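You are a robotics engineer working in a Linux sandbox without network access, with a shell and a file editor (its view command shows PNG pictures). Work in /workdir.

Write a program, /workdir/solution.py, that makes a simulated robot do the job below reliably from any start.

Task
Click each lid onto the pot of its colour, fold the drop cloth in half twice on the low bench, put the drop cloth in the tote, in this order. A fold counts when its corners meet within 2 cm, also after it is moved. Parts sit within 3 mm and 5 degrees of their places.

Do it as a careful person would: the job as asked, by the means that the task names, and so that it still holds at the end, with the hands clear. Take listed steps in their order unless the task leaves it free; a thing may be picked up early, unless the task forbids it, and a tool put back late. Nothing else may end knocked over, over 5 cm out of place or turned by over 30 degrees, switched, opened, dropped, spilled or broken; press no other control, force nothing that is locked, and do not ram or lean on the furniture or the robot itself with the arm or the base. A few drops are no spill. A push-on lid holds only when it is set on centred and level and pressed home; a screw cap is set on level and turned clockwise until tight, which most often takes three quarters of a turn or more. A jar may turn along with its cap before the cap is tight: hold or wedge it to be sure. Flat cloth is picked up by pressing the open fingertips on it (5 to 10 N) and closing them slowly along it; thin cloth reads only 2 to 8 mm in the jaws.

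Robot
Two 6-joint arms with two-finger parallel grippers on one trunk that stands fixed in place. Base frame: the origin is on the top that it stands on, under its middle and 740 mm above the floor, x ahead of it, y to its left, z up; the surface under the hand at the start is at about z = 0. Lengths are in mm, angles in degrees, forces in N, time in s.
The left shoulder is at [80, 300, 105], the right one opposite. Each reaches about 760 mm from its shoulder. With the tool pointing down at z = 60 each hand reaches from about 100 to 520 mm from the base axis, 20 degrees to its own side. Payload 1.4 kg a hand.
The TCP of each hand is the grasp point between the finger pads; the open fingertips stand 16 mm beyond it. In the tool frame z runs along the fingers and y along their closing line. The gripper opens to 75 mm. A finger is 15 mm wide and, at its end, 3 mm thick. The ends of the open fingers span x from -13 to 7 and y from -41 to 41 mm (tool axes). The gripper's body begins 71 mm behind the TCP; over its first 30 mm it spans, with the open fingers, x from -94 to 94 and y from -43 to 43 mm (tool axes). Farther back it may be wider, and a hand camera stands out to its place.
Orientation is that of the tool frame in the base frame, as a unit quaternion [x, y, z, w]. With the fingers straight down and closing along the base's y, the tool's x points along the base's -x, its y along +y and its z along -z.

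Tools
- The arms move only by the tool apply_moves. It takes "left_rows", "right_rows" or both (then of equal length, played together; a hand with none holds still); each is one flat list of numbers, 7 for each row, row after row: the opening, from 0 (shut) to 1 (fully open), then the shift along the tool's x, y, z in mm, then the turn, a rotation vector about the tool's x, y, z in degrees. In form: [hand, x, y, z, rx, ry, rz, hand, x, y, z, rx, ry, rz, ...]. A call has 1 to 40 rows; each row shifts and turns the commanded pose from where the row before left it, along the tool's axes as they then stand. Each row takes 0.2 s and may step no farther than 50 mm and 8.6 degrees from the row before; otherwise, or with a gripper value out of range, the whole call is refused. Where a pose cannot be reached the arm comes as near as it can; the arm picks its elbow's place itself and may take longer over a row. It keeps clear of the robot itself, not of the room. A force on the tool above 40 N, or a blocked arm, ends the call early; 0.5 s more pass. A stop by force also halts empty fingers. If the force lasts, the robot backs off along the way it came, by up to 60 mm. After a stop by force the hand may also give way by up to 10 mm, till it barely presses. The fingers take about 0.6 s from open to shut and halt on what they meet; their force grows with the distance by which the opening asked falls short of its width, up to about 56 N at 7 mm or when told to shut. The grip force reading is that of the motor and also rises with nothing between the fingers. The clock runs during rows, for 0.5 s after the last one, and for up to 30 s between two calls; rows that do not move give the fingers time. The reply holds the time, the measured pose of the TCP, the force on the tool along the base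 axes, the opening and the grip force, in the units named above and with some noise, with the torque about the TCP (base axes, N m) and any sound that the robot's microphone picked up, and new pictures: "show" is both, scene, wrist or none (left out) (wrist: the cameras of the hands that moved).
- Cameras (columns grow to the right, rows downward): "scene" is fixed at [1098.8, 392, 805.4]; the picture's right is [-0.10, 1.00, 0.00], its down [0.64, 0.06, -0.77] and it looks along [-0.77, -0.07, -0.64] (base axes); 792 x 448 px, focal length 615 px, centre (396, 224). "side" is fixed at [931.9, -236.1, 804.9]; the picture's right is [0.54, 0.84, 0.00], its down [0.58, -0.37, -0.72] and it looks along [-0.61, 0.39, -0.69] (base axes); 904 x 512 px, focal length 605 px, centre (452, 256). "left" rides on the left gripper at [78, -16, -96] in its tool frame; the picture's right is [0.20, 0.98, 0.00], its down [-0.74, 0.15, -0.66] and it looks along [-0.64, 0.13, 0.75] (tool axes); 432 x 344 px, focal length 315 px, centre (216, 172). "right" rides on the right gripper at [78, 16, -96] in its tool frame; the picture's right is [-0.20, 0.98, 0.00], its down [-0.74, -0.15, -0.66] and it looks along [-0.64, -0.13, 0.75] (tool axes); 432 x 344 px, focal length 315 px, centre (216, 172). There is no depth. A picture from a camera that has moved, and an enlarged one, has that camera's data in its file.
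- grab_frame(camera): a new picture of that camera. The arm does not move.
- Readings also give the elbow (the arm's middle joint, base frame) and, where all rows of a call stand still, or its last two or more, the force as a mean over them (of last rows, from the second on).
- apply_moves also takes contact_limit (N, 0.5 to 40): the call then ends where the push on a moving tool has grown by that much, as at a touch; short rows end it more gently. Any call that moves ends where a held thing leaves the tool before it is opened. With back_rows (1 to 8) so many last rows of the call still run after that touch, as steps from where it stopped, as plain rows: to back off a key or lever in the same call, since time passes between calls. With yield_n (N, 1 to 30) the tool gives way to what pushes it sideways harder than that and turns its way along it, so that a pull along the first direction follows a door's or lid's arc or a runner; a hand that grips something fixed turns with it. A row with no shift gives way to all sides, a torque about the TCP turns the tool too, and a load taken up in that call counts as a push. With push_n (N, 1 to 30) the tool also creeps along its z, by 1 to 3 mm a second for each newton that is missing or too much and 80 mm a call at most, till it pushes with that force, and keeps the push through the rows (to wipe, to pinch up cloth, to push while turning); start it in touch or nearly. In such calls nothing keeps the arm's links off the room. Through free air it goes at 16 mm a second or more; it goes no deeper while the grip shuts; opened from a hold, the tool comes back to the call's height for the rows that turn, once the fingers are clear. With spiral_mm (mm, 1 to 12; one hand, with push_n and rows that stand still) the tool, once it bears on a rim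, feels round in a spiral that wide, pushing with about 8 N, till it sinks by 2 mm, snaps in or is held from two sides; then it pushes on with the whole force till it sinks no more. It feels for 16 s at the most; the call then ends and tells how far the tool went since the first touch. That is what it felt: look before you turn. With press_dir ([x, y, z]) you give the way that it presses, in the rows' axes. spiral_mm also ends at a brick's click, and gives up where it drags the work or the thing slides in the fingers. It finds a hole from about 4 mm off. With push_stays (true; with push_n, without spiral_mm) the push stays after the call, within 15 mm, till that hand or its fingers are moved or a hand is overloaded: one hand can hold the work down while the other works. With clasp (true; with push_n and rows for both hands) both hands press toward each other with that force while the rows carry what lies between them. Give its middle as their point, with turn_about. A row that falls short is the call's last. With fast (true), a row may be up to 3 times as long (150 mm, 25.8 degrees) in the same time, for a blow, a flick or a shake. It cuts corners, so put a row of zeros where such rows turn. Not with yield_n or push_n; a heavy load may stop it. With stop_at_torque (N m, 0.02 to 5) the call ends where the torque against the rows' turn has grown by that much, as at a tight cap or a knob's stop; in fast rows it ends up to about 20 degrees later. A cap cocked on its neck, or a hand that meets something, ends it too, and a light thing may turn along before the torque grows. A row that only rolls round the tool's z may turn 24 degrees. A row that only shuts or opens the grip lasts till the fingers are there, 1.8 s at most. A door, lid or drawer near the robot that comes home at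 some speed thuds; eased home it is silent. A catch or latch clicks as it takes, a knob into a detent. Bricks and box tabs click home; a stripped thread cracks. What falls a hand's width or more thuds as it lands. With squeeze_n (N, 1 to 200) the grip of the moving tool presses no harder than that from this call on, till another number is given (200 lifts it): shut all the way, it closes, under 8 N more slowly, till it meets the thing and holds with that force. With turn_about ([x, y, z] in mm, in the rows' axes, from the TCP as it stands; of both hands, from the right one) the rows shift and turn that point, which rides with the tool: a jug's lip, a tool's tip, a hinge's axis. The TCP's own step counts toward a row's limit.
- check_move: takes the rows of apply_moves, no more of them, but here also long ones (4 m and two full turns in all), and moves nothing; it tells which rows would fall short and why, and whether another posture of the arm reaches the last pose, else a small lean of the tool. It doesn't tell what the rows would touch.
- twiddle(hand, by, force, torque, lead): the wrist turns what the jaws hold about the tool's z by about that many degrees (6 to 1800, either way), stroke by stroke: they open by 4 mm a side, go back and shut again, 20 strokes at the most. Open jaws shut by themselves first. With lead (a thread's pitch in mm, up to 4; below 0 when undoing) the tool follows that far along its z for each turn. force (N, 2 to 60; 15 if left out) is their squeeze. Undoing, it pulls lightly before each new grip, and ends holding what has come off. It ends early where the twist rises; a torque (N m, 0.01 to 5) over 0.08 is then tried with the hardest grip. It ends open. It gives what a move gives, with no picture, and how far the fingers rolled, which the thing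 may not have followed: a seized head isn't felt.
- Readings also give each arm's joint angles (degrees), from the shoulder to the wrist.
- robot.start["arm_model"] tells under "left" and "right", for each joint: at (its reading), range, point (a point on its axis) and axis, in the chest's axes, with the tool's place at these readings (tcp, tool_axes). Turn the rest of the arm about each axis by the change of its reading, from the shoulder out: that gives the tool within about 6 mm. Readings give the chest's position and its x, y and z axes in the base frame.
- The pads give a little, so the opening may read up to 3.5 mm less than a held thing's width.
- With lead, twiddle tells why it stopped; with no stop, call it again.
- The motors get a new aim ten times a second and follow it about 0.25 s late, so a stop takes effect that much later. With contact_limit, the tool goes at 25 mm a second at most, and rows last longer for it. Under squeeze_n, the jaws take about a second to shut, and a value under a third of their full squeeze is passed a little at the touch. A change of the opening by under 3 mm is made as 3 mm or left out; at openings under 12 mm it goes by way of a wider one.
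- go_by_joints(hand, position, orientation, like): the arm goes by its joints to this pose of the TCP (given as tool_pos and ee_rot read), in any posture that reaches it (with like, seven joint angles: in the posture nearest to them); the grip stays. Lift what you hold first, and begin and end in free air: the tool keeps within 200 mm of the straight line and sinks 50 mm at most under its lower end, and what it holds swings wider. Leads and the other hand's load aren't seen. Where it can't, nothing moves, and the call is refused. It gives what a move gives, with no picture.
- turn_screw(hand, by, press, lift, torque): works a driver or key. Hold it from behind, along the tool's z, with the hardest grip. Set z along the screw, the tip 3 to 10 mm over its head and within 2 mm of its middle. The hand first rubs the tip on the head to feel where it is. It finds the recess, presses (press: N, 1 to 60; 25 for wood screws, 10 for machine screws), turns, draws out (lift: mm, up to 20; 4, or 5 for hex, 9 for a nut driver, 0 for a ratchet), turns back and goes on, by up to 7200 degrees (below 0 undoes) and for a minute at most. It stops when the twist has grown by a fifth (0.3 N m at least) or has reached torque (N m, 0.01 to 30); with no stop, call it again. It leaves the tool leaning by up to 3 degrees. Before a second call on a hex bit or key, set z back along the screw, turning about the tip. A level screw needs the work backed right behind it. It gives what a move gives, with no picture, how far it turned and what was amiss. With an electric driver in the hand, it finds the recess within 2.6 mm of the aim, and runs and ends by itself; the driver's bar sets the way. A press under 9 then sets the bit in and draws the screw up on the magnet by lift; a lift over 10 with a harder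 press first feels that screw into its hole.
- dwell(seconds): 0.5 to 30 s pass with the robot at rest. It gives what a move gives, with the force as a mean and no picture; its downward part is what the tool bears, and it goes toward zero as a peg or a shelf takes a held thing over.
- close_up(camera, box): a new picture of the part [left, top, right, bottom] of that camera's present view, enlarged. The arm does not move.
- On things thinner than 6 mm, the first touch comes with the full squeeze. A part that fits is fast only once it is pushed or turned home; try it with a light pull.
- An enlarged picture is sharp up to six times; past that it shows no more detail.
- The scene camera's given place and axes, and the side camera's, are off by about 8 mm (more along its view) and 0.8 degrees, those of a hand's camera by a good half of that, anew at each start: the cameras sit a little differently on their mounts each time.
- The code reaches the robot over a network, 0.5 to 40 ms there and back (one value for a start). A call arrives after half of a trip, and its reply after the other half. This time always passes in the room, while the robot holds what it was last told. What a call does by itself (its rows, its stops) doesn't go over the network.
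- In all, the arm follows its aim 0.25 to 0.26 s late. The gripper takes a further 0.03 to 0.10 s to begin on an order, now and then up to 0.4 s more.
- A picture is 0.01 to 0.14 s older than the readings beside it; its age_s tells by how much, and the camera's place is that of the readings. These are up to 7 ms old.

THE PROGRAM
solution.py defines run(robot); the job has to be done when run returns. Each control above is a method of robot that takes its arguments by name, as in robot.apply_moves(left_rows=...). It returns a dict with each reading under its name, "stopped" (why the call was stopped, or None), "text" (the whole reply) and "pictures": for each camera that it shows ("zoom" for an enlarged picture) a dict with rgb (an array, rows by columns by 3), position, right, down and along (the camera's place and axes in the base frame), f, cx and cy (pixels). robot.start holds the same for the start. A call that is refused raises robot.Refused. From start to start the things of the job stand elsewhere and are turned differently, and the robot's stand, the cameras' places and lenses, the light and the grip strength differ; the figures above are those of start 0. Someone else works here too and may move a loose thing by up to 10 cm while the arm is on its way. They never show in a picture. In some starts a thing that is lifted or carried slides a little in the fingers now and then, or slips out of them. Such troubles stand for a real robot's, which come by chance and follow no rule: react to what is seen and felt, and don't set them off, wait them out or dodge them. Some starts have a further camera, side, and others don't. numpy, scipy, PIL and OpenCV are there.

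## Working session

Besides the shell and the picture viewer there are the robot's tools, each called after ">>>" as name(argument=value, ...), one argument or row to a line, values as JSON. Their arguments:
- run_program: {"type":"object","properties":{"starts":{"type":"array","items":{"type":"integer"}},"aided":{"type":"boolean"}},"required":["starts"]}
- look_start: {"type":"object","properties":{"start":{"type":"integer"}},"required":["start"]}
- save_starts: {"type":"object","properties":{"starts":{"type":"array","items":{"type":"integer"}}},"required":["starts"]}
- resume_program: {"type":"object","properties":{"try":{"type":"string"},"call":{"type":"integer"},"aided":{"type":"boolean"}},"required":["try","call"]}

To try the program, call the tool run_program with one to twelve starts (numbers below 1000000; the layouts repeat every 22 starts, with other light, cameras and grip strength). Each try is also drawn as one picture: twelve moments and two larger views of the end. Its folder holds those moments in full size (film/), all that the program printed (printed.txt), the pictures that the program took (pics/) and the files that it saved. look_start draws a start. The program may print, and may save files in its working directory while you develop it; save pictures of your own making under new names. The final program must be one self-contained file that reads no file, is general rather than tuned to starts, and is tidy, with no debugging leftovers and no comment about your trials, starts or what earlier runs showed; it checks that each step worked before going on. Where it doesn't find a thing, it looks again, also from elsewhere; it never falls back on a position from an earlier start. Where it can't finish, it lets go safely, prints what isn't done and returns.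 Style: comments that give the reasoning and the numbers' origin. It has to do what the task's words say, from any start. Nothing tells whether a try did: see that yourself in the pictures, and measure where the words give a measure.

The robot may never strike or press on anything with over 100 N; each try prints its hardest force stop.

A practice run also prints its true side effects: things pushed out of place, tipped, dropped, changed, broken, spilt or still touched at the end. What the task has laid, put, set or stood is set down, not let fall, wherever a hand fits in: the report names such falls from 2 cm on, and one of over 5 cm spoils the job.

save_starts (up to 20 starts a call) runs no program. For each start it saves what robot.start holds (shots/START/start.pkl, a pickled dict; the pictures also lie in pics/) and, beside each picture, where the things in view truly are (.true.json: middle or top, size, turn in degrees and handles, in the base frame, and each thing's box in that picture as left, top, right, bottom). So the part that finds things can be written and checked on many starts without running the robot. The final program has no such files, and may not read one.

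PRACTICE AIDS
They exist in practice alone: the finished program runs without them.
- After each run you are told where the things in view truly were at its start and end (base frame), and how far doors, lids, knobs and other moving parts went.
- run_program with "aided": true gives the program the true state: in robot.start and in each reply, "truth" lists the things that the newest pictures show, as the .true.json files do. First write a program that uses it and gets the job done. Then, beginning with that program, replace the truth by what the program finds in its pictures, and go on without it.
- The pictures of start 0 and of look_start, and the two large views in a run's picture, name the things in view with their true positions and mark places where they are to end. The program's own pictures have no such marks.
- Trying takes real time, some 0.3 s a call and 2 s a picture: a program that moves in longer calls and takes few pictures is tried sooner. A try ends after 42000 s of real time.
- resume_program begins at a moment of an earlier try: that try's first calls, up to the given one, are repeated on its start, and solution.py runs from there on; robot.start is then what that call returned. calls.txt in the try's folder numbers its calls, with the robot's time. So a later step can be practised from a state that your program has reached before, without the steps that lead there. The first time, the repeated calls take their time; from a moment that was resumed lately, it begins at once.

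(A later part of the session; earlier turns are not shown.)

```bash
cd /workdir; sh dev/nt.sh 099 230 | grep -E "## L|# shut|measured|TROUBLE|rim|packet|shove|goal|tote" | cut -c1-230; cd dev; python3 ks.py 099 "(scooped|stow|stowed|end) F|measured" 4 420
```

```text
2: ## L2 L3 L4 [[5,1,0],[6,-4,6],[1,-17,7]] MAX 19 top 27.00 tip [10. -3. 85.] outline [[0,-241,0],[5,1,0],[-175,5,6],[-172,-241,10]]
5: tote 1.00 [397.8 556. -0. ]
8: packet 26.82 3 [396.3 130.1 0. ] 82.40 expected [391.1 122.7 0. ] 76.40
8: goal [415. 108.1 0. ] 203.11 6.81
8: shove [ 0. -0. 0.] 100.00 cost 1.25 260 5
13: shoved [-10.9 3.7 -8.7] [0.8,-0.5,6.7]
17: ## shoved t=650 [[268,54,1],[283,70,8],[264,60,8],[264,55,2]] []
17: ## L2 L3 L4 [[4,0,1],[6,-5,7],[-10,-20,7]] MAX 25 top 26.00 tip [-104. -110. 53.] outline [[-172,-236,11],[0,-241,0],[4,0,1],[-175,7,6]]
20: packet 26.50 2 [378.8 142. 0. ] 162.40 expected [398.7 130.4 0. ] 162.40
20: goal [415. 108.1 0. ] 203.11 7.33
20: shove [ 36.2 -33.9 0. ] 0.00 cost 1.11 230 0
25: shoved [ 0.9 1.5 -9. ] [-2.5,2.5,3.7]
29: ## shoved t=670 [[303,21,1],[317,37,8],[299,27,8],[299,22,2]] []
29: ## L2 L3 L4 [[4,0,1],[5,-5,7],[-9,-19,7]] MAX 24 top 26.00 tip [ -92. -117. 67.] outline [[-172,-237,10],[0,-240,0],[4,0,1],[-175,7,5]]
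32: packet 26.06 3 [412.6 110.3 0. ] 163.40 expected [422.7 108.8 0. ] 162.40
32: goal [415. 108.1 0. ] 203.11 6.17
32: shove [ 0. -0. 0.] 43.68 cost 2.20 310 5
37: shoved [-10.7 6.7 -8.1] [1.1,-0.4,5.7]
41: ## shoved t=692 [[334,-5,1],[344,23,8],[328,-1,8],[329,-5,1]] []
41: ## L2 L3 L4 [[5,0,0],[6,-4,7],[-10,-28,7]] MAX 33 top 27.00 tip [ -83. -116. 58.] outline [[-174,7,6],[-173,-236,11],[0,-241,0],[5,0,0]]
44: packet 26.19 4 [413.3 113.3 0. ] 178.09 expected [414.9 112.5 0. ] 198.34
44: goal [415. 108.1 0. ] 203.11 6.23
44: shove [ 0. -0. 0.] 27.52 cost 2.13 320 5
49: shoved [-6.8 5.1 -7.7] [2.1,-0.5,4.8]
53: ## shoved t=714 [[336,-7,1],[348,27,7],[330,-2,8],[331,-7,1]] []
53: ## L2 L3 L4 [[5,0,0],[6,-5,7],[-13,-34,6]] MAX 38 top 24.00 tip [ -83. -119. 60.] outline [[-175,6,3],[-172,-238,11],[0,-242,0],[5,0,0]]
56: packet 26.36 4 [415.6 112.4 0. ] 179.86 expected [416.4 114. 0. ] 200.11
56: goal [415. 108.1 0. ] 203.11 6.20
56: shove [-0. -0. 0.] 25.58 cost 2.32 320 5
61: shoved [-5.1 6.4 -7.6] [0.0,-0.1,3.3]
65: ## shoved t=735 [[349,-12,1],[359,22,7],[343,-8,8],[344,-12,1]] []
65: ## L2 L3 L4 [[5,0,0],[6,-4,7],[-13,-33,6]] MAX 38 top 25.00 tip [ -81. -120. 59.] outline [[-175,6,3],[-172,-238,11],[0,-243,0],[5,0,0]]
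68: packet 27.50 2 [421.4 111.4 0. ] 182.32 expected [420.5 113.7 0. ] 200.32
68: goal [415. 108.1 0. ] 203.11 6.27
68: shove [-0. -0. 0.] 22.87 cost 2.50 0 10
73: shoved [-14.3 2.5 -6.8] [-0.2,-1.2,4.3]
77: ## shoved t=756 [[349,-12,1],[360,23,7],[343,-8,8],[345,-12,1]] []
77: ## L2 L3 L4 [[4,0,0],[6,-4,7],[-14,-34,6]] MAX 39 top 23.00 tip [ -86. -115. 61.] outline [[-176,6,3],[-172,-238,11],[0,-243,0],[4,0,0]]
80: packet 27.02 2 [421.5 112.7 0. ] 182.61 expected [425.6 108.9 0. ] 200.61
89: # shut left tip [28.8 -2. -4.6] o 2.20 {}
93: ## L2 L3 L4 [[5,0,1],[6,-4,8],[-12,-35,6]] MAX 38 top 58.00 tip [-118. -200. 25.] outline [[-176,-1,0],[-122,-204,28],[0,-244,0],[5,0,1]]
96: ## L2 L3 L4 [[4,2,1],[9,1,7],[11,-27,6]] MAX 30 top 129.00 tip [ 3. -244. 101.] outline [[-126,-100,16],[0,-249,102],[81,-175,7],[4,2,1]]
98: tote 1.00 [398.4 554.7 0.2]
101: ## L2 L3 L4 [[11,-2,0],[21,-9,7],[11,-21,8]] MAX 25 top 53.00 tip [ -2. -285. 24.] outline [[0,0,0],[-141,-101,8],[0,-288,26],[99,-183,21]]
103: rim 94 []
110: tote 0.898092 [397.8 556. 0. ]
112: ## L2 L3 L4 [[9,-7,0],[14,-18,7],[0,-24,8]] MAX 25 top 42.00 tip [ -33. -295. 252.] outline [[9,-7,0],[-172,-21,7],[-156,-260,1],[0,-207,21]]
116: # measured [ 1.4 -10.6 0. ] left tip [54.2 25.7 86.6] o 75.10 {}
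120: tote 0.8948325 [397.8 556. -0. ]
122: ## L2 L3 L4 [[9,-7,0],[13,-19,7],[0,-25,8]] MAX 26 top 42.00 tip [ 95. -245. 252.] outline [[9,-7,0],[-171,-17,8],[-158,-258,1],[0,-204,15]]
124: rim 100 []
10
```

View /workdir/view/a.png

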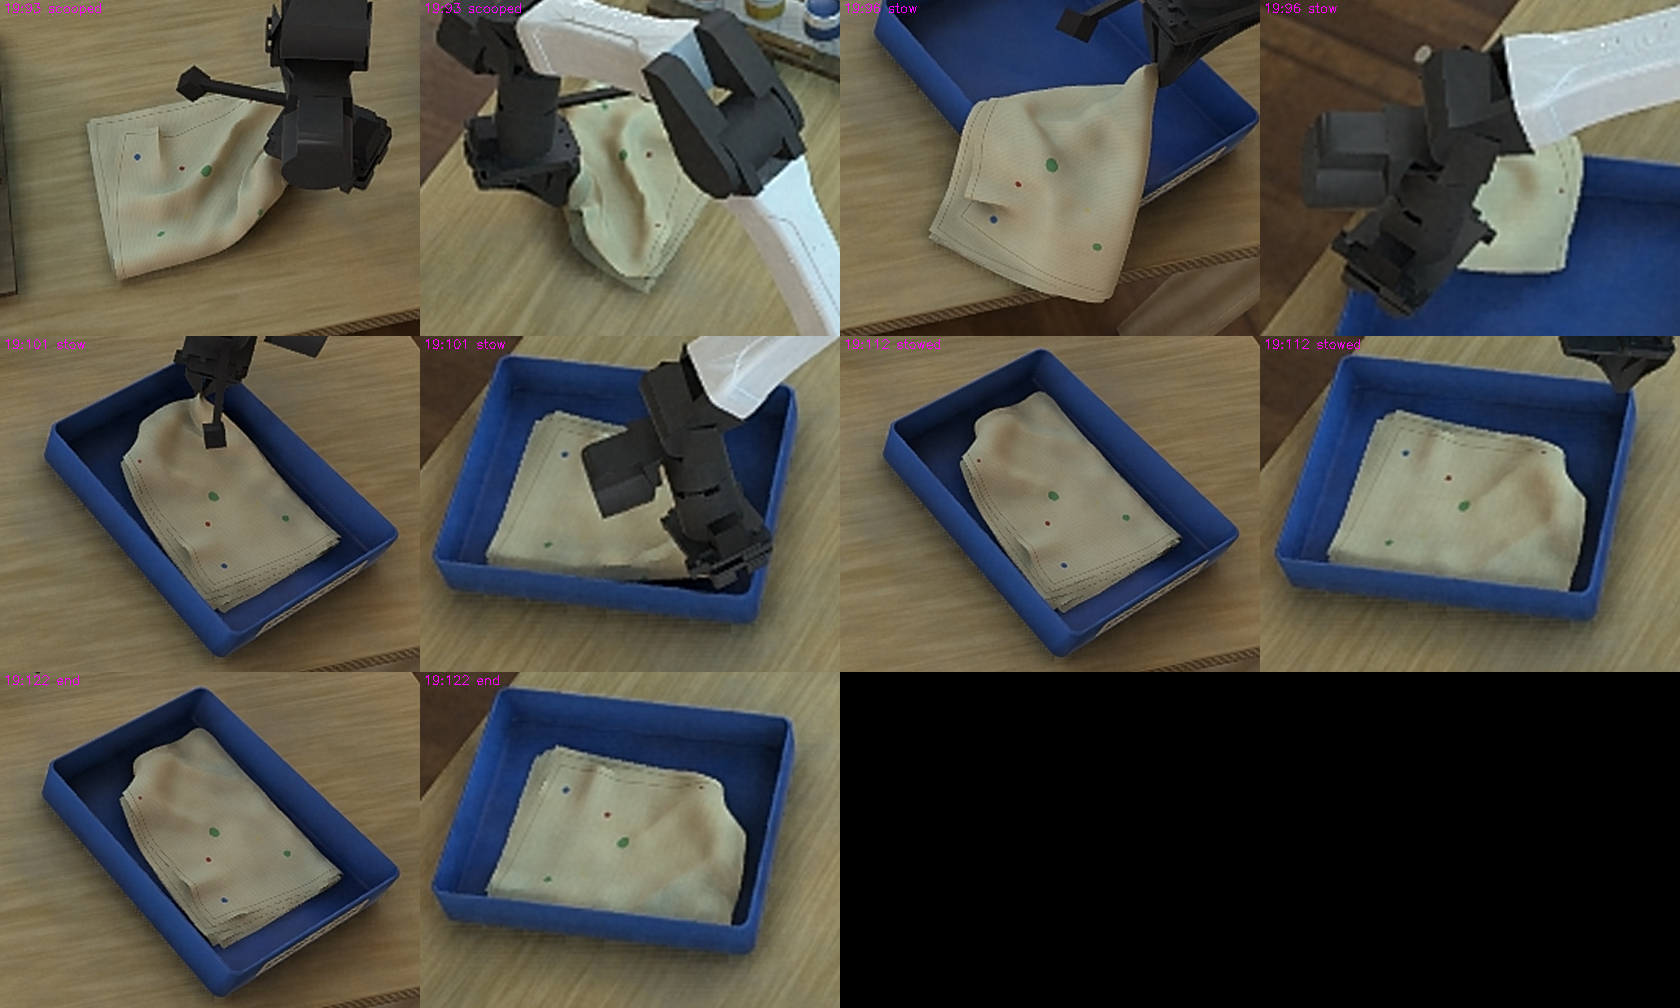

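```bash
cd /workdir; PYTHONPATH=. python3 - <<'E'
from sub import *
f='src/j_stow.py'
sub(f,"HITCH = 180.0  # and it turns like a trailer of this length\n","HITCH = 175.0  # and it turns like a trailer of this length\nSWING = 72 * DEG  # pulled more sideways than this, it would fold over\n")
between(f,"    def strain_of_stow(self, packets):","    # -- over the rim",'''    def make_room(self, packet):
        """Slides the cloth to where its leading corner is easy to take, and the others have room
        to swing round the trailer's axle."""
        x, y = grid(*[np.arange(-200, 201, 20)] * 2)
        shifts = np.c_[x, y, 0 * x]
        corners = self.packet_corner(Frames(packet.origin + shifts, packet.yaw + 0 * x, packet.side), -1)
        places = scoop(26).place(corners)
        cost = (self.strain_at_bench(self.stower, places, corners.inward, 20, True, 69, alone=True)[0] / 2
                + shortfall(self.room(places + HITCH * along(corners.inward), 30), 185, 0) / 4
                + norm(shifts) / 40 + 3 * shifts.any(1))
        note('room', cost[len(cost) // 2], cost.min(), shifts[cost.argmin()])
        return self.shove(packet, shifts[cost.argmin()]) if cost.min() < cost[len(cost) // 2] else packet

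    def shove(self, packet, shift):
        """The near hand's fingertips press on the cloth ahead of its middle, and slide it."""
        arm = self.near
        yaw, lean = grid(np.arange(0, 360, 10), np.arange(-10, 41, 5))
        tips = packet.origin + 3 * LAYER * UP + 30 * unit(shift) + np.linspace(0 * shift, shift, 9)
        low, high = (arm.for_tip(tips + up * UP, tool_axes(yaw * DEG, lean * DEG)[:, None]) for up in (0, 40))
        cost = (shortfall(np.minimum(arm.room_in_joints(low), arm.room_in_joints(high)).min(1) / DEG, 20, 5) / 2
                + shortfall(self.clearance(arm, low, JAW, touch=30).min(1), 25, 8) / 3 + np.abs(lean) / 4)
        best = cost.argmin()
        note('shove', shift, 'cost', cost[best], yaw[best], lean[best])
        if np.isinf(cost[best]):
            return packet
        self.set_jaws({arm: 30})
        self.among(self.drapes(35), lambda: self.travel(arm, high[best, 0]))
        self.follow({arm: joint_line(arm.q, low[best, 0])}, 60, rest=1)
        # Under 10 N the cloth drags on the bench with about 4 N.
        self.bear(arm, 3 * unit(shift) - 10 * UP)
        self.follow({arm: low[best]}, 100, rest=1)
        note('shoved', arm.tip - tips[-1], self.reply[arm.name + '_force'])
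        self.bear(arm, 0 * UP, 2)
        self.dip(arm, -50)
        see(self, 'shoved')
        return self.find_packet(Frames(packet.origin + shift, packet.yaw, packet.side))

    def way_to_tote(self, tip, tail, tote):
        """The hand's stops, round the cloth till that trails behind it, and on over the rim."""
        stops = [at_height(tip, 12)]
        for goal in WAY_IN:
            while tote.measure(stops[-1])[0] < goal[0] - 25 and len(stops) < 30:
                pull = heading(stops[-1] - tail)
                tip = stops[-1] + 50 * along(pull + np.clip(wrap(heading(tote(*goal) - stops[-1]) - pull), -SWING, SWING))
                tail = tip + HITCH * unit(at_height(tail - tip, 0))
                stops.append(at_height(tip, np.clip(125 - self.from_tote(tip), 12, goal[2])))
        return stops

''')
between(f,"        first = arm.tip - 40 * along(corner.inward)","        self.find_tote(self.tote.place)",'''        tail = arm.tip + HITCH * along(corner.inward)
        stops = self.way_to_tote(arm.tip, tail, tote)
        note('way', np.array(stops).round().tolist())
        tail = self.drag(arm, stops[:3], tail)
        tail = self.drag(arm, stops[3:6], tail)
        tail = self.drag(arm, stops[6:9], tail)
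        tail = self.drag(arm, stops[9:], tail)
''')
sub(f,"self.line_up(self.find_packet","self.make_room(self.find_packet")
E
echo "" | sh lab3.sh
```

```text
(no output)
```

>>> resume_program(
  try="097_start19",
  call=395,
  aided=true,
)

```text
start 19: the program ran to its end; ended at 699 s after 62 calls; force stops 0; side effects: none; picture: runs/100_start19/film.png
truly, at the start (base frame, mm): pot lid middle [409.0, -248.0, 19.0], turned 120.0 degrees; pot lid middle [485.0, -239.0, 19.0], turned 90.0 degrees; pot lid middle [245.0, -239.0, 19.0], turned 90.0 degrees; pot lid middle [320.0, -264.0, 19.0], turned -15.0 degrees; drop cloth middle [352.0, 167.0, 27.0], its own corners [[292.0, 277.0, 1.0], [335.0, 172.0, 1.0], [292.0, 75.0, 1.0], [402.0, 119.0, 53.0]], 15% lying open; low bench top [200.0, 180.0, 0.0], turned 90.0 degrees; tote top [400.0, 551.0, 4.0], turned 109.0 degrees; paint pot board middle [365.0, -185.0, 9.0], turned 90.0 degrees; paint pot strip middle [365.0, -149.0, 33.0], turned 90.0 degrees; tote middle [400.0, 551.0, 30.0], turned 109.0 degrees
truly, at the end (base frame, mm): pot lid middle [409.0, -248.0, 19.0], turned 120.0 degrees; pot lid middle [485.0, -239.0, 19.0], turned 90.0 degrees; pot lid middle [245.0, -239.0, 19.0], turned 90.0 degrees; pot lid middle [320.0, -264.0, 19.0], turned -15.0 degrees; drop cloth middle [387.0, 569.0, 14.0], its own corners [[517.0, 519.0, 5.0], [503.0, 514.0, 14.0], [514.0, 513.0, 11.0], [511.0, 511.0, 5.0]], 21% lying open; low bench top [200.0, 180.0, 0.0], turned 90.0 degrees; tote top [399.0, 551.0, 4.0], turned 109.0 degrees; paint pot board middle [365.0, -185.0, 9.0], turned 90.0 degrees; paint pot strip middle [365.0, -149.0, 33.0], turned 90.0 degrees; tote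 middle [399.0, 551.0, 30.0], turned 109.0 degrees
saved in after own call 45
[]
```

```bash
cd /workdir; sh dev/nt.sh 100 330 | grep -E "## L|# shut|measured|TROUBLE|rim|packet|shove|room|way|tote" | cut -c1-330; cd dev; python3 ks.py 100 "(stow|end) F" 4 420
```

```text
2: ## L2 L3 L4 [[5,1,0],[6,-4,6],[1,-17,7]] MAX 19 top 27.00 tip [10. -3. 85.] outline [[0,-241,0],[5,1,0],[-175,5,6],[-172,-241,10]]
5: tote 1.00 [397.8 556. -0. ]
8: packet 26.81 3 [396.3 130.1 0. ] 82.40 expected [391.1 122.7 0. ] 76.40
8: room 3.25 3.25 [0 0 0]
18: # shut left tip [27.2 1.6 -3.8] o 2.60 {}
22: ## L2 L3 L4 [[3,3,0],[7,0,7],[11,-13,7]] MAX 19 top 52.00 tip [ 4. -231. 23.] outline [[136,-203,0],[3,3,0],[-142,-103,5],[0,-243,37]]
22: way [[468.0,71.0,12.0],[512.0,95.0,12.0],[549.0,128.0,12.0],[576.0,170.0,12.0],[593.0,217.0,12.0],[598.0,267.0,12.0],[590.0,316.0,12.0],[571.0,363.0,12.0],[552.0,409.0,56.0],[532.0,455.0,92.0],[516.0,502.0,100.0],[501.0,550.0,100.0],[477.0,594.0,100.0]]
25: ## L2 L3 L4 [[4,1,1],[5,-4,7],[1,-17,7]] MAX 19 top 42.00 tip [-138. -222. 11.] outline [[-150,-231,26],[0,-246,0],[4,1,1],[-175,-3,7]]
28: ## L2 L3 L4 [[5,0,1],[5,-5,7],[1,-18,7]] MAX 19 top 38.00 tip [-139. -229. 9.] outline [[-148,-237,24],[0,-241,13],[5,0,1],[-176,-9,7]]
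31: ## L2 L3 L4 [[5,0,1],[5,-4,7],[2,-17,7]] MAX 18 top 77.00 tip [-134. -222. 48.] outline [[-174,-11,9],[-142,-231,59],[0,-246,0],[5,0,1]]
34: ## L2 L3 L4 [[4,2,0],[7,1,7],[9,-9,7]] MAX 14 top 127.00 tip [ 3. -242. 101.] outline [[-123,-113,5],[0,-253,113],[96,-125,66],[4,2,0]]
36: tote 0.92 [398.1 555.4 0.1]
39: ## L2 L3 L4 [[10,-3,0],[8,-1,6],[10,-11,8]] MAX 16 top 53.00 tip [ -1. -274. 24.] outline [[8,-1,6],[-134,-111,9],[0,-284,36],[98,-159,3]]
41: rim 93 []
48: tote 0.9311876 [397.9 556. 0. ]
50: ## L2 L3 L4 [[10,-3,0],[8,-1,6],[9,-11,8]] MAX 16 top 52.00 tip [ 111. -262. 252.] outline [[8,-1,6],[-136,-108,9],[0,-283,23],[97,-159,4]]
54: # measured [-4.2 -8.5 0. ] left tip [43.7 27.5 84.3] o 75.10 {}
58: tote 0.94 [397.8 556. -0. ]
60: ## L2 L3 L4 [[9,-3,0],[7,-1,6],[9,-12,9]] MAX 17 top 43.00 tip [ 201. -152. 252.] outline [[7,-1,6],[-137,-107,9],[0,-286,14],[96,-154,8]]
62: rim 100 []
12
```

View /workdir/view/a.png

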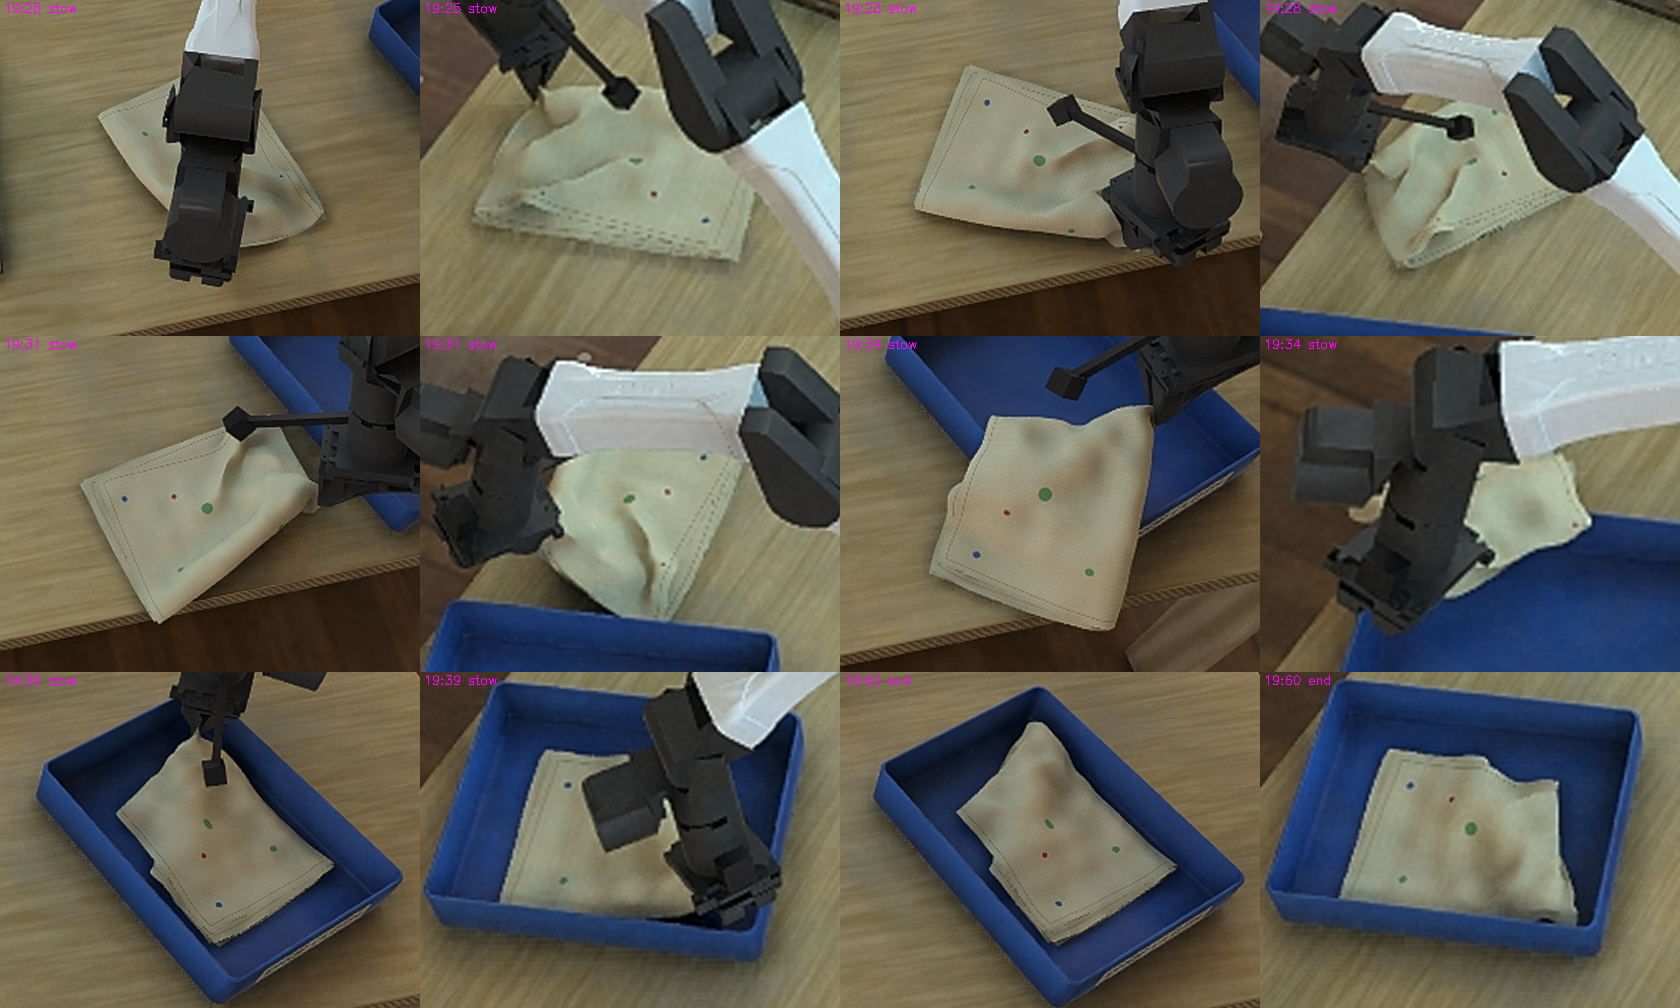

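```bash
cd /workdir; cp -r src bak/src_100; sh dev/nt.sh 100 330 | tail -22 | cut -c1-200; sh dev/nt.sh 099 330 | tail -16 | grep -E "stack|top fit|meas" | cut -c1-200; cd dev; python3 kl.py 100 | tail -8;  python3 kl.py 099 | tail -8; cat kept.py | head -40
```

```text
31: ## stow t=663 [[459,165,1],[454,181,8],[453,168,8],[454,164,2]] [('l',1,249,2.6,'r')]
31: ## L2 L3 L4 [[5,0,1],[5,-4,7],[2,-17,7]] MAX 18 top 77.00 tip [-134. -222. 48.] outline [[-174,-11,9],[-142,-231,59],[0,-246,0],[5,0,1]]
31: clear 32.75
34: ## stow t=667 [[552,358,1],[541,364,8],[546,355,8],[549,355,1]] [('l',1,251,2.6,'r')]
34: ## L2 L3 L4 [[4,2,0],[7,1,7],[9,-9,7]] MAX 14 top 127.00 tip [ 3. -242. 101.] outline [[-123,-113,5],[0,-253,113],[96,-125,66],[4,2,0]]
36: tote 0.92 [398.1 555.4 0.1]
36: clear 12.18
39: ## stow t=672 [[521,519,5],[508,513,13],[518,512,11],[515,510,5]] [('l',1,263,2.6,'r')]
39: ## L2 L3 L4 [[10,-3,0],[8,-1,6],[10,-11,8]] MAX 16 top 53.00 tip [ -1. -274. 24.] outline [[8,-1,6],[-134,-111,9],[0,-284,36],[98,-159,3]]
41: rim 93 []
48: tote 0.9311876 [397.9 556. 0. ]
50: ## stowed t=682 [[521,519,5],[508,513,13],[518,512,11],[515,510,5]] []
50: ## L2 L3 L4 [[10,-3,0],[8,-1,6],[9,-11,8]] MAX 16 top 52.00 tip [ 111. -262. 252.] outline [[8,-1,6],[-136,-108,9],[0,-283,23],[97,-159,4]]
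53: stack 0.92 Corner([454.1 687.1] in -113 hems [-1.5 3. ]) expected [475.9 666.6 1. ]
54: stack 0.92 Corner([453.9 686.5] in -114 hems [-1.7 3. ]) expected [454.1 687.1 1. ]
54: top fit 0.98 [93.5 98.5]
54: # measured [-4.2 -8.5 0. ] left tip [43.7 27.5 84.3] o 75.10 {}
55: ! 692.90 None ['the left forearm leant on something,up to 4 N']
58: tote 0.94 [397.8 556. -0. ]
60: ## end t=698 [[517,519,5],[503,514,14],[514,513,11],[511,511,5]] []
60: ## L2 L3 L4 [[9,-3,0],[7,-1,6],[9,-12,9]] MAX 17 top 43.00 tip [ 201. -152. 252.] outline [[7,-1,6],[-137,-107,9],[0,-286,14],[96,-154,8]]
62: rim 100 []
115: stack 0.92 Corner([477.6 687.5] in -118 hems [-2. 3.]) expected [480.7 655.9 1. ]
116: stack 0.92 Corner([478.3 685.8] in -120 hems [-2. 3.]) expected [477.6 687.5 1. ]
116: top fit 0.71 [54.7 71. 71. 71. ]
116: # measured [ 1.4 -10.6 0. ] left tip [54.2 25.7 86.6] o 75.10 {}
2 8  F | 3 8  F | 5 18 shut H | 19 41 rim F | 20 41 rim F | 24 54  H | 27 62 rim F | 28 62 rim F | 2 8  F | 3 8  F | 6 20  F | 7 20  F | 10 32  F | 11 32  F | 14 44  F | 15 44  F | 18 56  F | 19 56  F | 22 68  F | 23 68  F | 26 80  F | 27 80  F | 29 89 shut H | 37 103 rim F | 38 103 rim F | 42 116  H | 45 124 rim F | 46 124 rim F | import sys,glob,pickle,numpy as np,cv2
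sys.path.insert(0,'/workdir/dev')
import lib
from cam import sheet
np.set_printoptions(precision=1,suppress=True,linewidth=170)
def shots(pat):
    out=[]
    for f in sorted(glob.glob('/workdir/runs/'+pat+'*/kept.pkl')):
        h=open(f,'rb')
        while True:
            try: d=pickle.load(h)
            except EOFError: break
            s=lib.Shot.__new__(lib.Shot);s.__dict__.update(d);s.size=np.array(s.rgb.shape[1::-1])
            s.hidden=np.unpackbits(d['hidden'])[:s.size.prod()].reshape(s.rgb.shape[:2]);s.name=f.split('/')[-2].replace('_start','/')+':%d'%s.call
            out.append(s)
    return out
def label(im,t): cv2.putText(im,t,(3,12),0,.42,(255,0,255),1);return im
```

```bash
cd /workdir; PYTHONPATH=. python3 - <<'E'
from sub import *
f='src/j_stow.py'
sub(f,"return Corner(packet(-QUARTER[0], side * QUARTER[1]), packet.yaw - side * packet.side * np.pi / 4)","return Corner(packet(*side * QUARTER), packet.yaw + packet.side * np.pi / 4 + np.pi * (side > 0))")
sub(f,"""        tail = self.drag(arm, stops[:3], tail)
        tail = self.drag(arm, stops[3:6], tail)
        tail = self.drag(arm, stops[6:9], tail)
        tail = self.drag(arm, stops[9:], tail)
""","""        tail = self.drag(arm, stops, tail)
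""")
sub(f,"""        self.carry({arm: [at_height(arm.tip, max(arm.tip[2], 130))]})
""","")
sub(f,"stops = [at_height(tip, 12)]","stops = [at_height(tip, 15)]")
sub(f,"np.clip(125 - self.from_tote(tip), 12, goal[2])","np.clip(150 - self.from_tote(tip), 28, goal[2])")
sub(f,"WAY_IN = ((-150, -95, 92), (-60, -95, 100), (25, -85, 100))","WAY_IN = ((-150, -95, 105), (-60, -95, 115), (25, -85, 110))")
E
sh dev/ov.sh 085 | cut -c1-420; sh dev/ov.sh 084 | cut -c1-420
```

```text
== 085_start0: 76 end l2r|96 tail 343 l2r r0N|111 span 530 l2r r0N|141 span 329 l1F r0N|178 span 582 l2F r0N|209 span 334 l2F r3F|268 span 346 l2N r3N|303 span 587 l1N r3N|336 span 345 l2F r3N|383 span 588 l1F r3N|413 span 317 l1F r0F|450 !! the cloth was not carried through: stopped in row 9 (right hand|473 tail 399 l1F r3N|489 span 579 l1F r3N|520 span 319 l1F r0F|578 span 323 l1N r0N|613 span 596 l2N r0N|643 span 
== 085_start1: 86 end r2r|103 tail 326 l0r r2r|117 span 470 l0r r2r|149 span 285 l0r r1F|191 span 557 l0r r2F|215 !! no corner of the cloth lies flat |237 tail 450 l0r r2F|244 span 472 l0r r2F|284 span 318 l3F r2F|301 put |332 nipped l0F r1F|354 placed l0F r1F|358 folded |369 patted |398 side 231 l3r r3r|401 dragged l3r r3r|407 creep l3r r3r|412 creep l3r r3r|417 creep l3r r3r|425 placed l3r r3r|432 folded |441 patte
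== 085_start10: 84 end r0r|103 tail 230 l2N r0r|118 span 402 l2N r0r|145 !! no corner of the cloth lies flat |167 tail 450 l2N r0N|180 span 597 l2N r0N|212 span 354 l2N r3F|237 !! no corner of the cloth lies flat |259 tail 450 l2N r0r|271 span 563 l2N r0r|303 span 360 l2N r3F|339 span 495 l2N r0F|342 !! the cloth was not carried through: stopped in row 15 (right han|378 end l1r|397 tail 401 l1r r3N|411 span 550 l1r r
== 085_start12: 76 end l2N|95 tail 450 l2N r0r|109 span 593 l2N r0r|158 span 425 l3N r0r|185 !! no corner of the cloth lies flat |226 end l0r|243 tail 346 l0r r2r|255 span 445 l0r r2r|297 span 424 l1N r2r|321 !! no corner of the cloth lies flat |354 end l3N|373 tail 450 l3N r1r|386 span 569 l3N r1r|417 span 329 l0F r1r|444 !! no corner of the cloth lies flat |474 end l3N|493 tail 305 l3N r1N|509 span 513 l3N r1N|540 
== 085_start13: 85 end l0r|102 tail 319 l0r r2r|113 span 412 l0r r2r|158 span 494 l1N r2r|203 span 481 l0N r2r|227 !! no corner of the cloth lies flat |269 end l2r|290 tail 358 l2r r0r|302 span 462 l2r r0r|333 span 358 l3F r0r|357 !! no corner of the cloth lies flat |395 end l0r|421 tail 230 l0r r2r|434 span 373 l0r r2r|482 span 530 l0N r2r|512 span 238 l3F r2r|551 span 526 l0F r2r|582 span 329 l0F r1F|599 put |627 n
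== 085_start14: 81 end r2r|102 tail 373 l0r r2r|112 span 438 l0r r2r|144 span 320 l0r r1F|168 !! no corner of the cloth lies flat |197 end r2N|216 tail 450 l0r r2N|229 span 579 l0r r2N|259 span 298 l0r r1F|300 span 574 l0r r2F|331 span 333 l3F r2F|367 put |395 nipped l0F r1F|417 placed l3F r1F|421 folded |432 patted |462 side 227 l3r r0r|465 dragged l3r r0r|471 creep l3r r0r|476 creep l3r r0r|481 creep l3r r0r|490 pl
== 085_start15: 102 end l2r|121 tail 346 l2r r0r|137 span 542 l2r r0r|167 span 322 l1F r0r|214 span 583 l2F r0r|244 span 333 l2F r3F|279 put |307 nipped l1F r0F|327 placed l1F r0F|331 folded |342 patted |383 side 233 l3r r0r|386 dragged l3r r0r|392 creep l3r r0r|397 creep l3r r0r|402 creep l3r r0r|409 placed l3r r0r|416 folded |425 patted |446 scooped l0r|449 stow 1 l0r|452 stow 2 l0r|455 stow 3 l0r|458 stow 4 l0r|46
== 085_start19: 84 end l0r|102 tail 273 l0r r2N|120 span 502 l0r r2N|151 span 334 l3F r2N|186 span 587 l0F r2N|216 span 324 l0F r1F|233 put |260 nipped l3F r2F|280 placed l3F r2F|284 folded |295 patted |322 side 221 l1r r2r|325 dragged l1r r2r|331 creep l1r r2r|336 creep l1r r2r|341 creep l1r r1r|348 placed l1r r1r|355 folded |364 patted |383 scooped l1r|386 stow 1 l1r|389 stow 2 l1r|392 stow 3 l1r|395 stow 4 l1r|398
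== 085_start3: 99 end l0r|126 tail 257 l0r r2N|142 span 459 l0r r2N|172 span 304 l3F r2N|210 span 585 l0F r2N|242 span 331 l0F r1F|259 put |287 nipped l3F r2F|307 placed l3F r2F|311 folded |322 patted |355 placed l2r|399 !! a corner of the cloth is not to be had |427 end l0N|444 tail 434 l0N r2N|454 span 503 l0N r2N|500 span 464 l1N r2N|524 !! no corner of the cloth lies flat |547 tail 313 l0r r2N|566 span 554 l0r r2
== 085_start5: 85 end r0r|103 tail 290 l2N r0r|123 span 572 l2N r0r|153 span 320 l2N r3F|177 !! no corner of the cloth lies flat |199 tail 450 l2N r0r|212 span 570 l2N r0r|244 span 345 l2N r3F|279 span 583 l2N r0F|310 span 315 l1F r0F|337 put |365 nipped l2F r3F|508 span 325 l2N r3F|549 span 592 l2N r0F|580 span 317 l1F r0F|617 put |647 nipped l2F r3F|673 placed l2F r3F|677 folded |688 patted |710 placed r1r|740 side
== 085_start6: 83 end r2r|102 tail 408 l0r r2r|114 span 518 l0r r2r|157 span 401 l0r r3N|181 !! no corner of the cloth lies flat |210 end r1N|230 tail 441 l3r r1N|241 span 532 l3r r1N|269 span 246 l3r r2F|318 span 501 l3r r1N|362 span 421 l3r r0N|386 !! no corner of the cloth lies flat |421 end r0N|438 tail 437 l2r r0N|447 span 485 l2r r0N|491 span 477 l2r r1N|515 !! no corner of the cloth lies flat |565 end r3r|585 
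== 085_start7: 87 end l0N|115 tail 340 l0N r2r|124 span 393 l0N r2r|168 span 424 l1N r2r|192 !! no corner of the cloth lies flat |235 end l1r|253 tail 450 l1r r3r|260 span 461 l1r r2r|305 span 462 l0N r2r|332 !! no corner of the cloth lies flat |376 end l1r|395 tail 450 l1r r3N|408 span 574 l1r r3N|449 span 337 l2F r3N|486 span 594 l1F r3N|516 span 332 l1F r0F|533 put |564 nipped l2F r3F|584 placed l1F r3F|588 folded
== 084_start0: 76 end l2r|93 tail 336 l2r r0r|107 span 484 l2r r0r|
== 084_start1: 83 end r0r|109 tail 230 l2r r0r|125 span 417 l2r r0r|
== 084_start10: 78 end r3N|100 tail 319 l0r r2N|112 span 420 l1r r2N|
== 084_start12: 73 end l2N|92 tail 450 l2N r0r|103 span 539 l2N r0r|
== 084_start13: 84 end l0r|113 tail 388 l0r r2r|125 span 497 l0r r2r|
== 084_start14: 81 end r2r|98 tail 353 l0N r2r|112 span 510 l0N r2r|
== 084_start19: 51 !! the arms find no room for the cloth |55 !! the arms find no room for the cloth |59 !! the arms find no room for the cloth |63 !! the arms find no room for the cloth |67 !! the arms find no room for the cloth |71 !! the arms find no room for the cloth |75 !! the arms find no room for the cloth |79 !! the arms find no room for the cloth |83 !! the arms find no room for the cloth |87 !! the arms fi
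== 084_start3: 99 end l0N|118 tail 352 l0N r2r|131 span 488 l0N r2r|
== 084_start6: 81 end r2r|100 tail 443 l0N r2r|113 span 580 l0N r2r|
== 084_start7: 86 end l0N|103 tail 422 l0N r2N|117 span 566 l0N r2N|
```

```bash
cd /workdir; sh dev/ov.sh 085 | python3 -c "
import sys,re
for l in sys.stdin:
    name,rest=l.split(':',1)
    ev=[e.strip() for e in rest.split('|')]
    ev=[e for e in ev if re.search('end [lr]|tail|span|!!|put|nipped|side ',e)]
    s=' |'.join(ev).replace('no corner of the cloth lies flat','NOFLAT').replace('span ','').replace('the cloth was not carried through: stopped in row','STOP')
    print(name[7:],s[:1100])
"
```

```text
start0 76 end l2r |96 tail 343 l2r r0N |111 530 l2r r0N |141 329 l1F r0N |178 582 l2F r0N |209 334 l2F r3F |268 346 l2N r3N |303 587 l1N r3N |336 345 l2F r3N |383 588 l1F r3N |413 317 l1F r0F |450 !! STOP 9 (right hand |473 tail 399 l1F r3N |489 579 l1F r3N |520 319 l1F r0F |578 323 l1N r0N |613 596 l2N r0N |643 324 l1F r0N |679 587 l2F r0N |703 !! NOFLAT
start1 86 end r2r |103 tail 326 l0r r2r |117 470 l0r r2r |149 285 l0r r1F |191 557 l0r r2F |215 !! NOFLAT |237 tail 450 l0r r2F |244 472 l0r r2F |284 318 l3F r2F |301 put |332 nipped l0F r1F |398 side 231 l3r r3r
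start10 84 end r0r |103 tail 230 l2N r0r |118 402 l2N r0r |145 !! NOFLAT |167 tail 450 l2N r0N |180 597 l2N r0N |212 354 l2N r3F |237 !! NOFLAT |259 tail 450 l2N r0r |271 563 l2N r0r |303 360 l2N r3F |339 495 l2N r0F |342 !! STOP 15 (right han |378 end l1r |397 tail 401 l1r r3N |411 550 l1r r3N |441 312 l1r r0F |486 591 l1r r3F |520 329 l2F r3F |581 put |608 nipped l1F r0F |751 333 l1F r0N |788 594 l2F r0N |819 339 l2F r3F |837 put |865 nipped l1F r0F |917 !! the cloth lies out of the left hand's reach
start12 76 end l2N |95 tail 450 l2N r0r |109 593 l2N r0r |158 425 l3N r0r |185 !! NOFLAT |226 end l0r |243 tail 346 l0r r2r |255 445 l0r r2r |297 424 l1N r2r |321 !! NOFLAT |354 end l3N |373 tail 450 l3N r1r |386 569 l3N r1r |417 329 l0F r1r |444 !! NOFLAT |474 end l3N |493 tail 305 l3N r1N |509 513 l3N r1N |540 325 l0F r1N |580 573 l3F r1N |612 336 l3F r2F |629 put |668 nipped l0F r1F |733 side 234 l2r r2r
start13 85 end l0r |102 tail 319 l0r r2r |113 412 l0r r2r |158 494 l1N r2r |203 481 l0N r2r |227 !! NOFLAT |269 end l2r |290 tail 358 l2r r0r |302 462 l2r r0r |333 358 l3F r0r |357 !! NOFLAT |395 end l0r |421 tail 230 l0r r2r |434 373 l0r r2r |482 530 l0N r2r |512 238 l3F r2r |551 526 l0F r2r |582 329 l0F r1F |599 put |627 nipped l3F r2F |694 side 241 l1r r2r
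start14 81 end r2r |102 tail 373 l0r r2r |112 438 l0r r2r |144 320 l0r r1F |168 !! NOFLAT |197 end r2N |216 tail 450 l0r r2N |229 579 l0r r2N |259 298 l0r r1F |300 574 l0r r2F |331 333 l3F r2F |367 put |395 nipped l0F r1F |462 side 227 l3r r0r
start15 102 end l2r |121 tail 346 l2r r0r |137 542 l2r r0r |167 322 l1F r0r |214 583 l2F r0r |244 333 l2F r3F |279 put |307 nipped l1F r0F |383 side 233 l3r r0r
start19 84 end l0r |102 tail 273 l0r r2N |120 502 l0r r2N |151 334 l3F r2N |186 587 l0F r2N |216 324 l0F r1F |233 put |260 nipped l3F r2F |322 side 221 l1r r2r
start3 99 end l0r |126 tail 257 l0r r2N |142 459 l0r r2N |172 304 l3F r2N |210 585 l0F r2N |242 331 l0F r1F |259 put |287 nipped l3F r2F |399 !! a corner of the cloth is not to be had |427 end l0N |444 tail 434 l0N r2N |454 503 l0N r2N |500 464 l1N r2N |524 !! NOFLAT |547 tail 313 l0r r2N |566 554 l0r r2N |598 303 l3F r2N |634 589 l0F r2N |664 331 l0F r1F |744 put |772 nipped l3F r2F |841 side 228 l1r r1r
start5 85 end r0r |103 tail 290 l2N r0r |123 572 l2N r0r |153 320 l2N r3F |177 !! NOFLAT |199 tail 450 l2N r0r |212 570 l2N r0r |244 345 l2N r3F |279 583 l2N r0F |310 315 l1F r0F |337 put |365 nipped l2F r3F |508 325 l2N r3F |549 592 l2N r0F |580 317 l1F r0F |617 put |647 nipped l2F r3F |740 side 187 l2r r1r
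start6 83 end r2r |102 tail 408 l0r r2r |114 518 l0r r2r |157 401 l0r r3N |181 !! NOFLAT |210 end r1N |230 tail 441 l3r r1N |241 532 l3r r1N |269 246 l3r r2F |318 501 l3r r1N |362 421 l3r r0N |386 !! NOFLAT |421 end r0N |438 tail 437 l2r r0N |447 485 l2r r0N |491 477 l2r r1N |515 !! NOFLAT |565 end r3r |585 tail 230 l0r r3r |596 325 l0r r3r |620 !! NOFLAT |663 end r0N |680 tail 419 l3r r0N |688 450 l3r r0N |732 437 l3r r1N |759 !! NOFLAT
start7 87 end l0N |115 tail 340 l0N r2r |124 393 l0N r2r |168 424 l1N r2r |192 !! NOFLAT |235 end l1r |253 tail 450 l1r r3r |260 461 l1r r2r |305 462 l0N r2r |332 !! NOFLAT |376 end l1r |395 tail 450 l1r r3N |408 574 l1r r3N |449 337 l2F r3N |486 594 l1F r3N |516 332 l1F r0F |533 put |564 nipped l2F r3F |628 side 232 l3r r3r
```

```bash
cd /workdir/dev; cat ks.py; cat > nf.py <<'E'
from kept import *
# usage: nf.py run  start:time ...
ims=[]
for a in sys.argv[2:]:
    st,t=a.split(':');S=shots('%s_start%s/../%s_start%s'%(sys.argv[1],st,sys.argv[1],st))
    S=[s for s in S if s.name.split(':')[0].endswith('/'+st)]
    import re
    L=[l for l in open('/workdir/runs/%s_start%s/notes.txt'%(sys.argv[1],st))]
    k=[i for i,l in enumerate(L) if '## span' in l and 't=%s '%t in l][0]
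    c0=int(L[k].split(':')[0]);e=[i for i in range(k,len(L)) if 'TROUBLE' in L[i]][0];c1=int(L[e].split(':')[0])
    for l in L[k:e]:
        if re.search('##|frame|corners|close',l): print(a,re.sub(r'\s+',' ',l)[:260])
    for s in S:
        if c0-2<=s.call<=c1 and re.search('span|hang|flaps',s.text) and s.place[1]>100:
            ims.append(label(cv2.resize(s.rgb,(560,317)),s.name+' '+s.text))
cv2.imwrite('/workdir/view/a.png',np.vstack([np.hstack(ims[i:i+3]) for i in range(0,len(ims)//3*3,3)])[...,::-1])
E
python3 nf.py 085 12:158 13:203 3:500 7:305
```

```text
"""ks.py RUN regex cols [width]: kept shots whose 'name tag H|F' matches; fixed ones cropped round the cloth"""
from kept import *
import re
cols=int(sys.argv[3]);W=int(sys.argv[4]) if len(sys.argv)>4 else 1700//cols
ims=[]
for s in shots(sys.argv[1]):
    t='%s %s %s'%(s.name,s.tag,'H' if s.hand else 'F')
    if not re.search(sys.argv[2],t): continue
    im=s.rgb
    if not s.hand and s.corners is not None:
        P=np.vstack([s.corners,[s.middle],2*np.array(s.middle)-s.corners]);u=s.pixel(P);c=(u.min(0)+u.max(0))/2;h=max(np.ptp(u[:,0])/2,np.ptp(u[:,1])/2/.8)+90/s.mm_per_pixel(P.mean(0));k=W/2/h
        im=cv2.warpAffine(im,np.array([[k,0,W/2-k*c[0]],[0,k,W*.4-k*c[1]]]),(W,int(W*.8)),flags=cv2.INTER_CUBIC)
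    else: im=cv2.resize(im,(W,int(W*im.shape[0]/im.shape[1])),interpolation=cv2.INTER_AREA)[:int(W*.8)].copy()
    ims.append(label(im,t[4:-2]))
print(len(ims));sheet(ims,cols,'/workdir/view/a.png')Traceback (most recent call last):
  File "/workdir/dev/nf.py", line 9, in <module>
    k=[i for i,l in enumerate(L) if '## span' in l and 't=%s '%t in l][0]
      ~~~~~~~~~~~~~~~~~~~~~~~~~~~~~~~~~~~~~~~~~~~~~~~~~~~~~~~~~~~~~~~~^^^
IndexError: list index out of range
```

View /workdir/view/a.png

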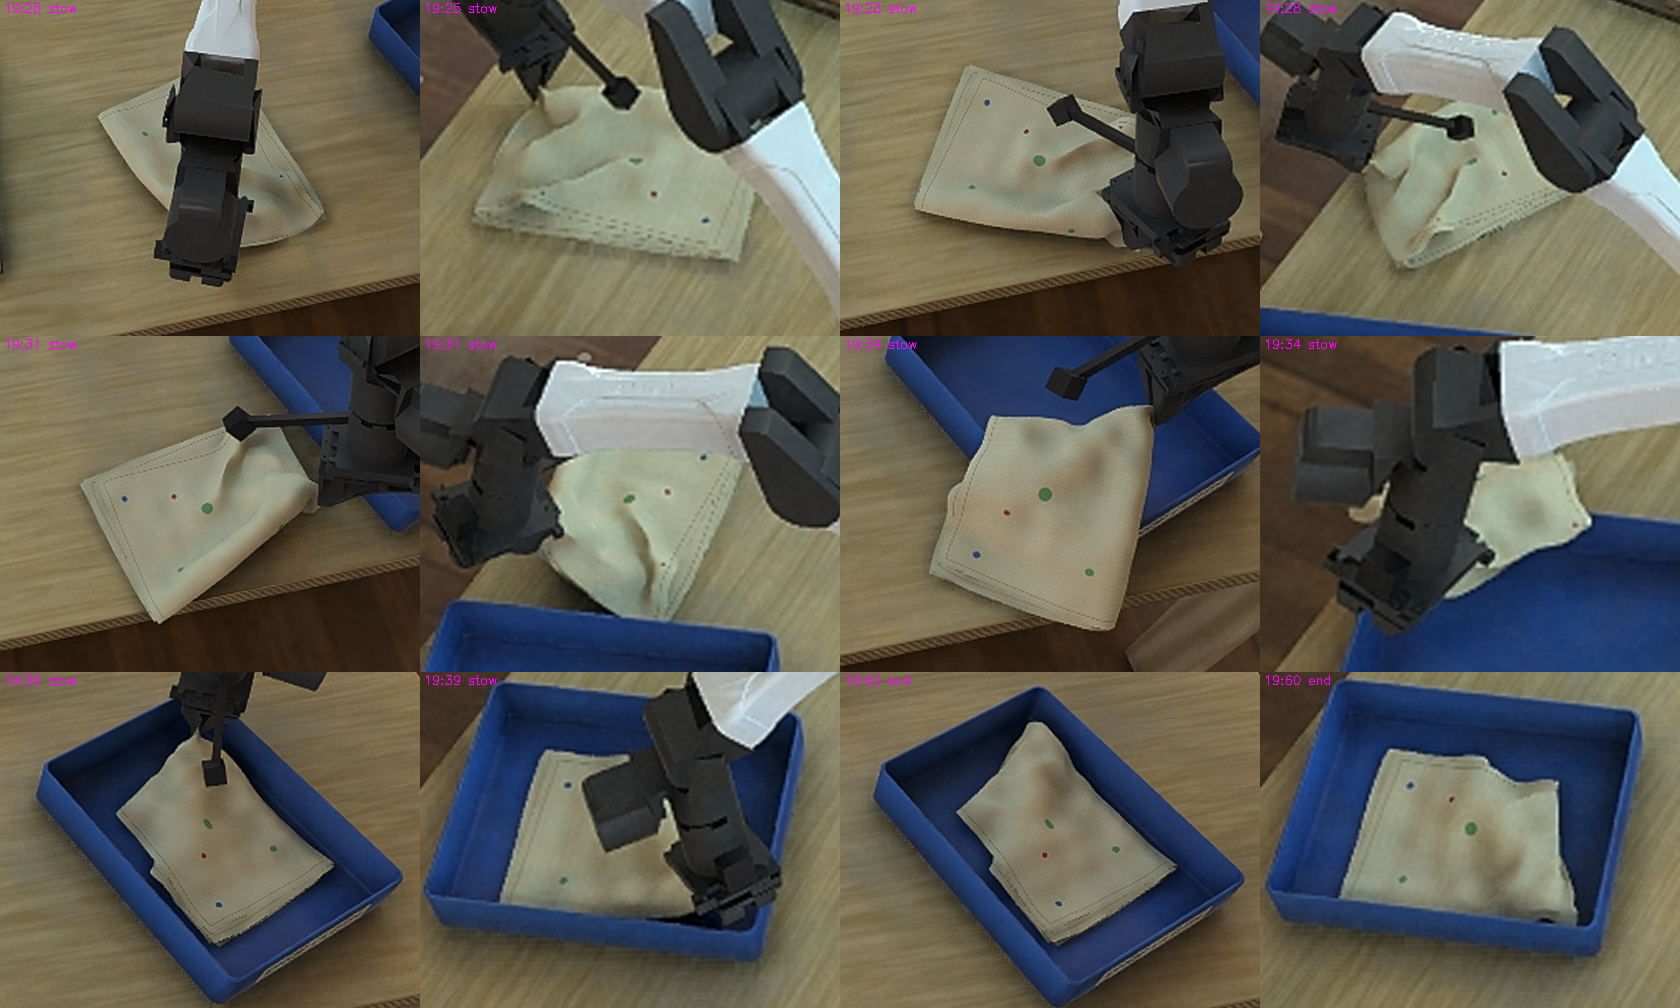

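```bash
cd /workdir/dev; cat nt.sh; cat > nf.py <<'E'
from kept import *
import re,subprocess
# usage: nf.py run  start:time ...
ims=[]
for a in sys.argv[2:]:
    st,t=a.split(':');S=shots('%s_start%s'%(sys.argv[1],st))
    S=[s for s in S if s.name.split(':')[0].endswith('/'+st)]
    L=[l for l in open('/workdir/runs/%s_start%s/notes.txt'%(sys.argv[1],st)) if re.match(r'\d+:',l)]
    k=[i for i,l in enumerate(L) if 'span' in l and 't=%s '%t in l][0]
    c0=int(L[k].split(':')[0]);e=[i for i in range(k+1,len(L)) if 'TROUBLE' in L[i] or 'span' in L[i]][0];c1=int(L[e].split(':')[0])
    for l in L[k:e]:
        if re.search('##|frame|corners|close',l): print(a,re.sub(r'\s+',' ',l).replace(', ',',')[:230])
    got={}
    for s in S:
        if c0-2<=s.call<c1-3 and re.search('span|hang|flaps',s.tag): got.setdefault(s.tag[:4],s)
    for s in got.values(): ims.append(label(cv2.resize(s.rgb,(560,317)),s.name+' '+s.tag))
sheet(ims,3,'/workdir/view/a.png')
E
grep -m3 "span" ../runs/085_start12/notes.txt | cut -c1-200; python3 nf.py 085 12:158 13:203 3:500 7:305
```

```text
cd /workdir; cat runs/$1*/notes.txt | grep -v ': carry' | sed -E "s/sides \[[^]]*\]//; s/, /,/g; s/  +/ /g; s/angle 90 straight 0.00 //" | cut -c1-${2:-170}
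109: ## span 593 t=187 [[380, -53, 525], [464, 130, 409], [392, 479, 541], [456, 326, 410]] sides [232 380 211 403] [('l', 2, 15, 1.6, 'N'), ('r', 0, 13, 2.2, 'r')]
158: ## span 425 t=265 [[381, -23, 525], [432, 18, 293], [480, 343, 212], [375, 348, 534]] sides [241 338 338 371] [('l', 3, 5, 1.6, 'N'), ('r', 0, 13, 2.2, 'r')]
255: ## span 445 t=420 [[364, 371, 515], [407, 302, 321], [377, -22, 522], [335, -10, 475]] sides [210 382  64 384] [('l', 0, 27, 2.9, 'r'), ('r', 2, 16, 2.6, 'r')]Traceback (most recent call last):
  File "/workdir/dev/nf.py", line 9, in <module>
    k=[i for i,l in enumerate(L) if 'span' in l and 't=%s '%t in l][0]
      ~~~~~~~~~~~~~~~~~~~~~~~~~~~~~~~~~~~~~~~~~~~~~~~~~~~~~~~~~~~~~^^^
IndexError: list index out of range
```

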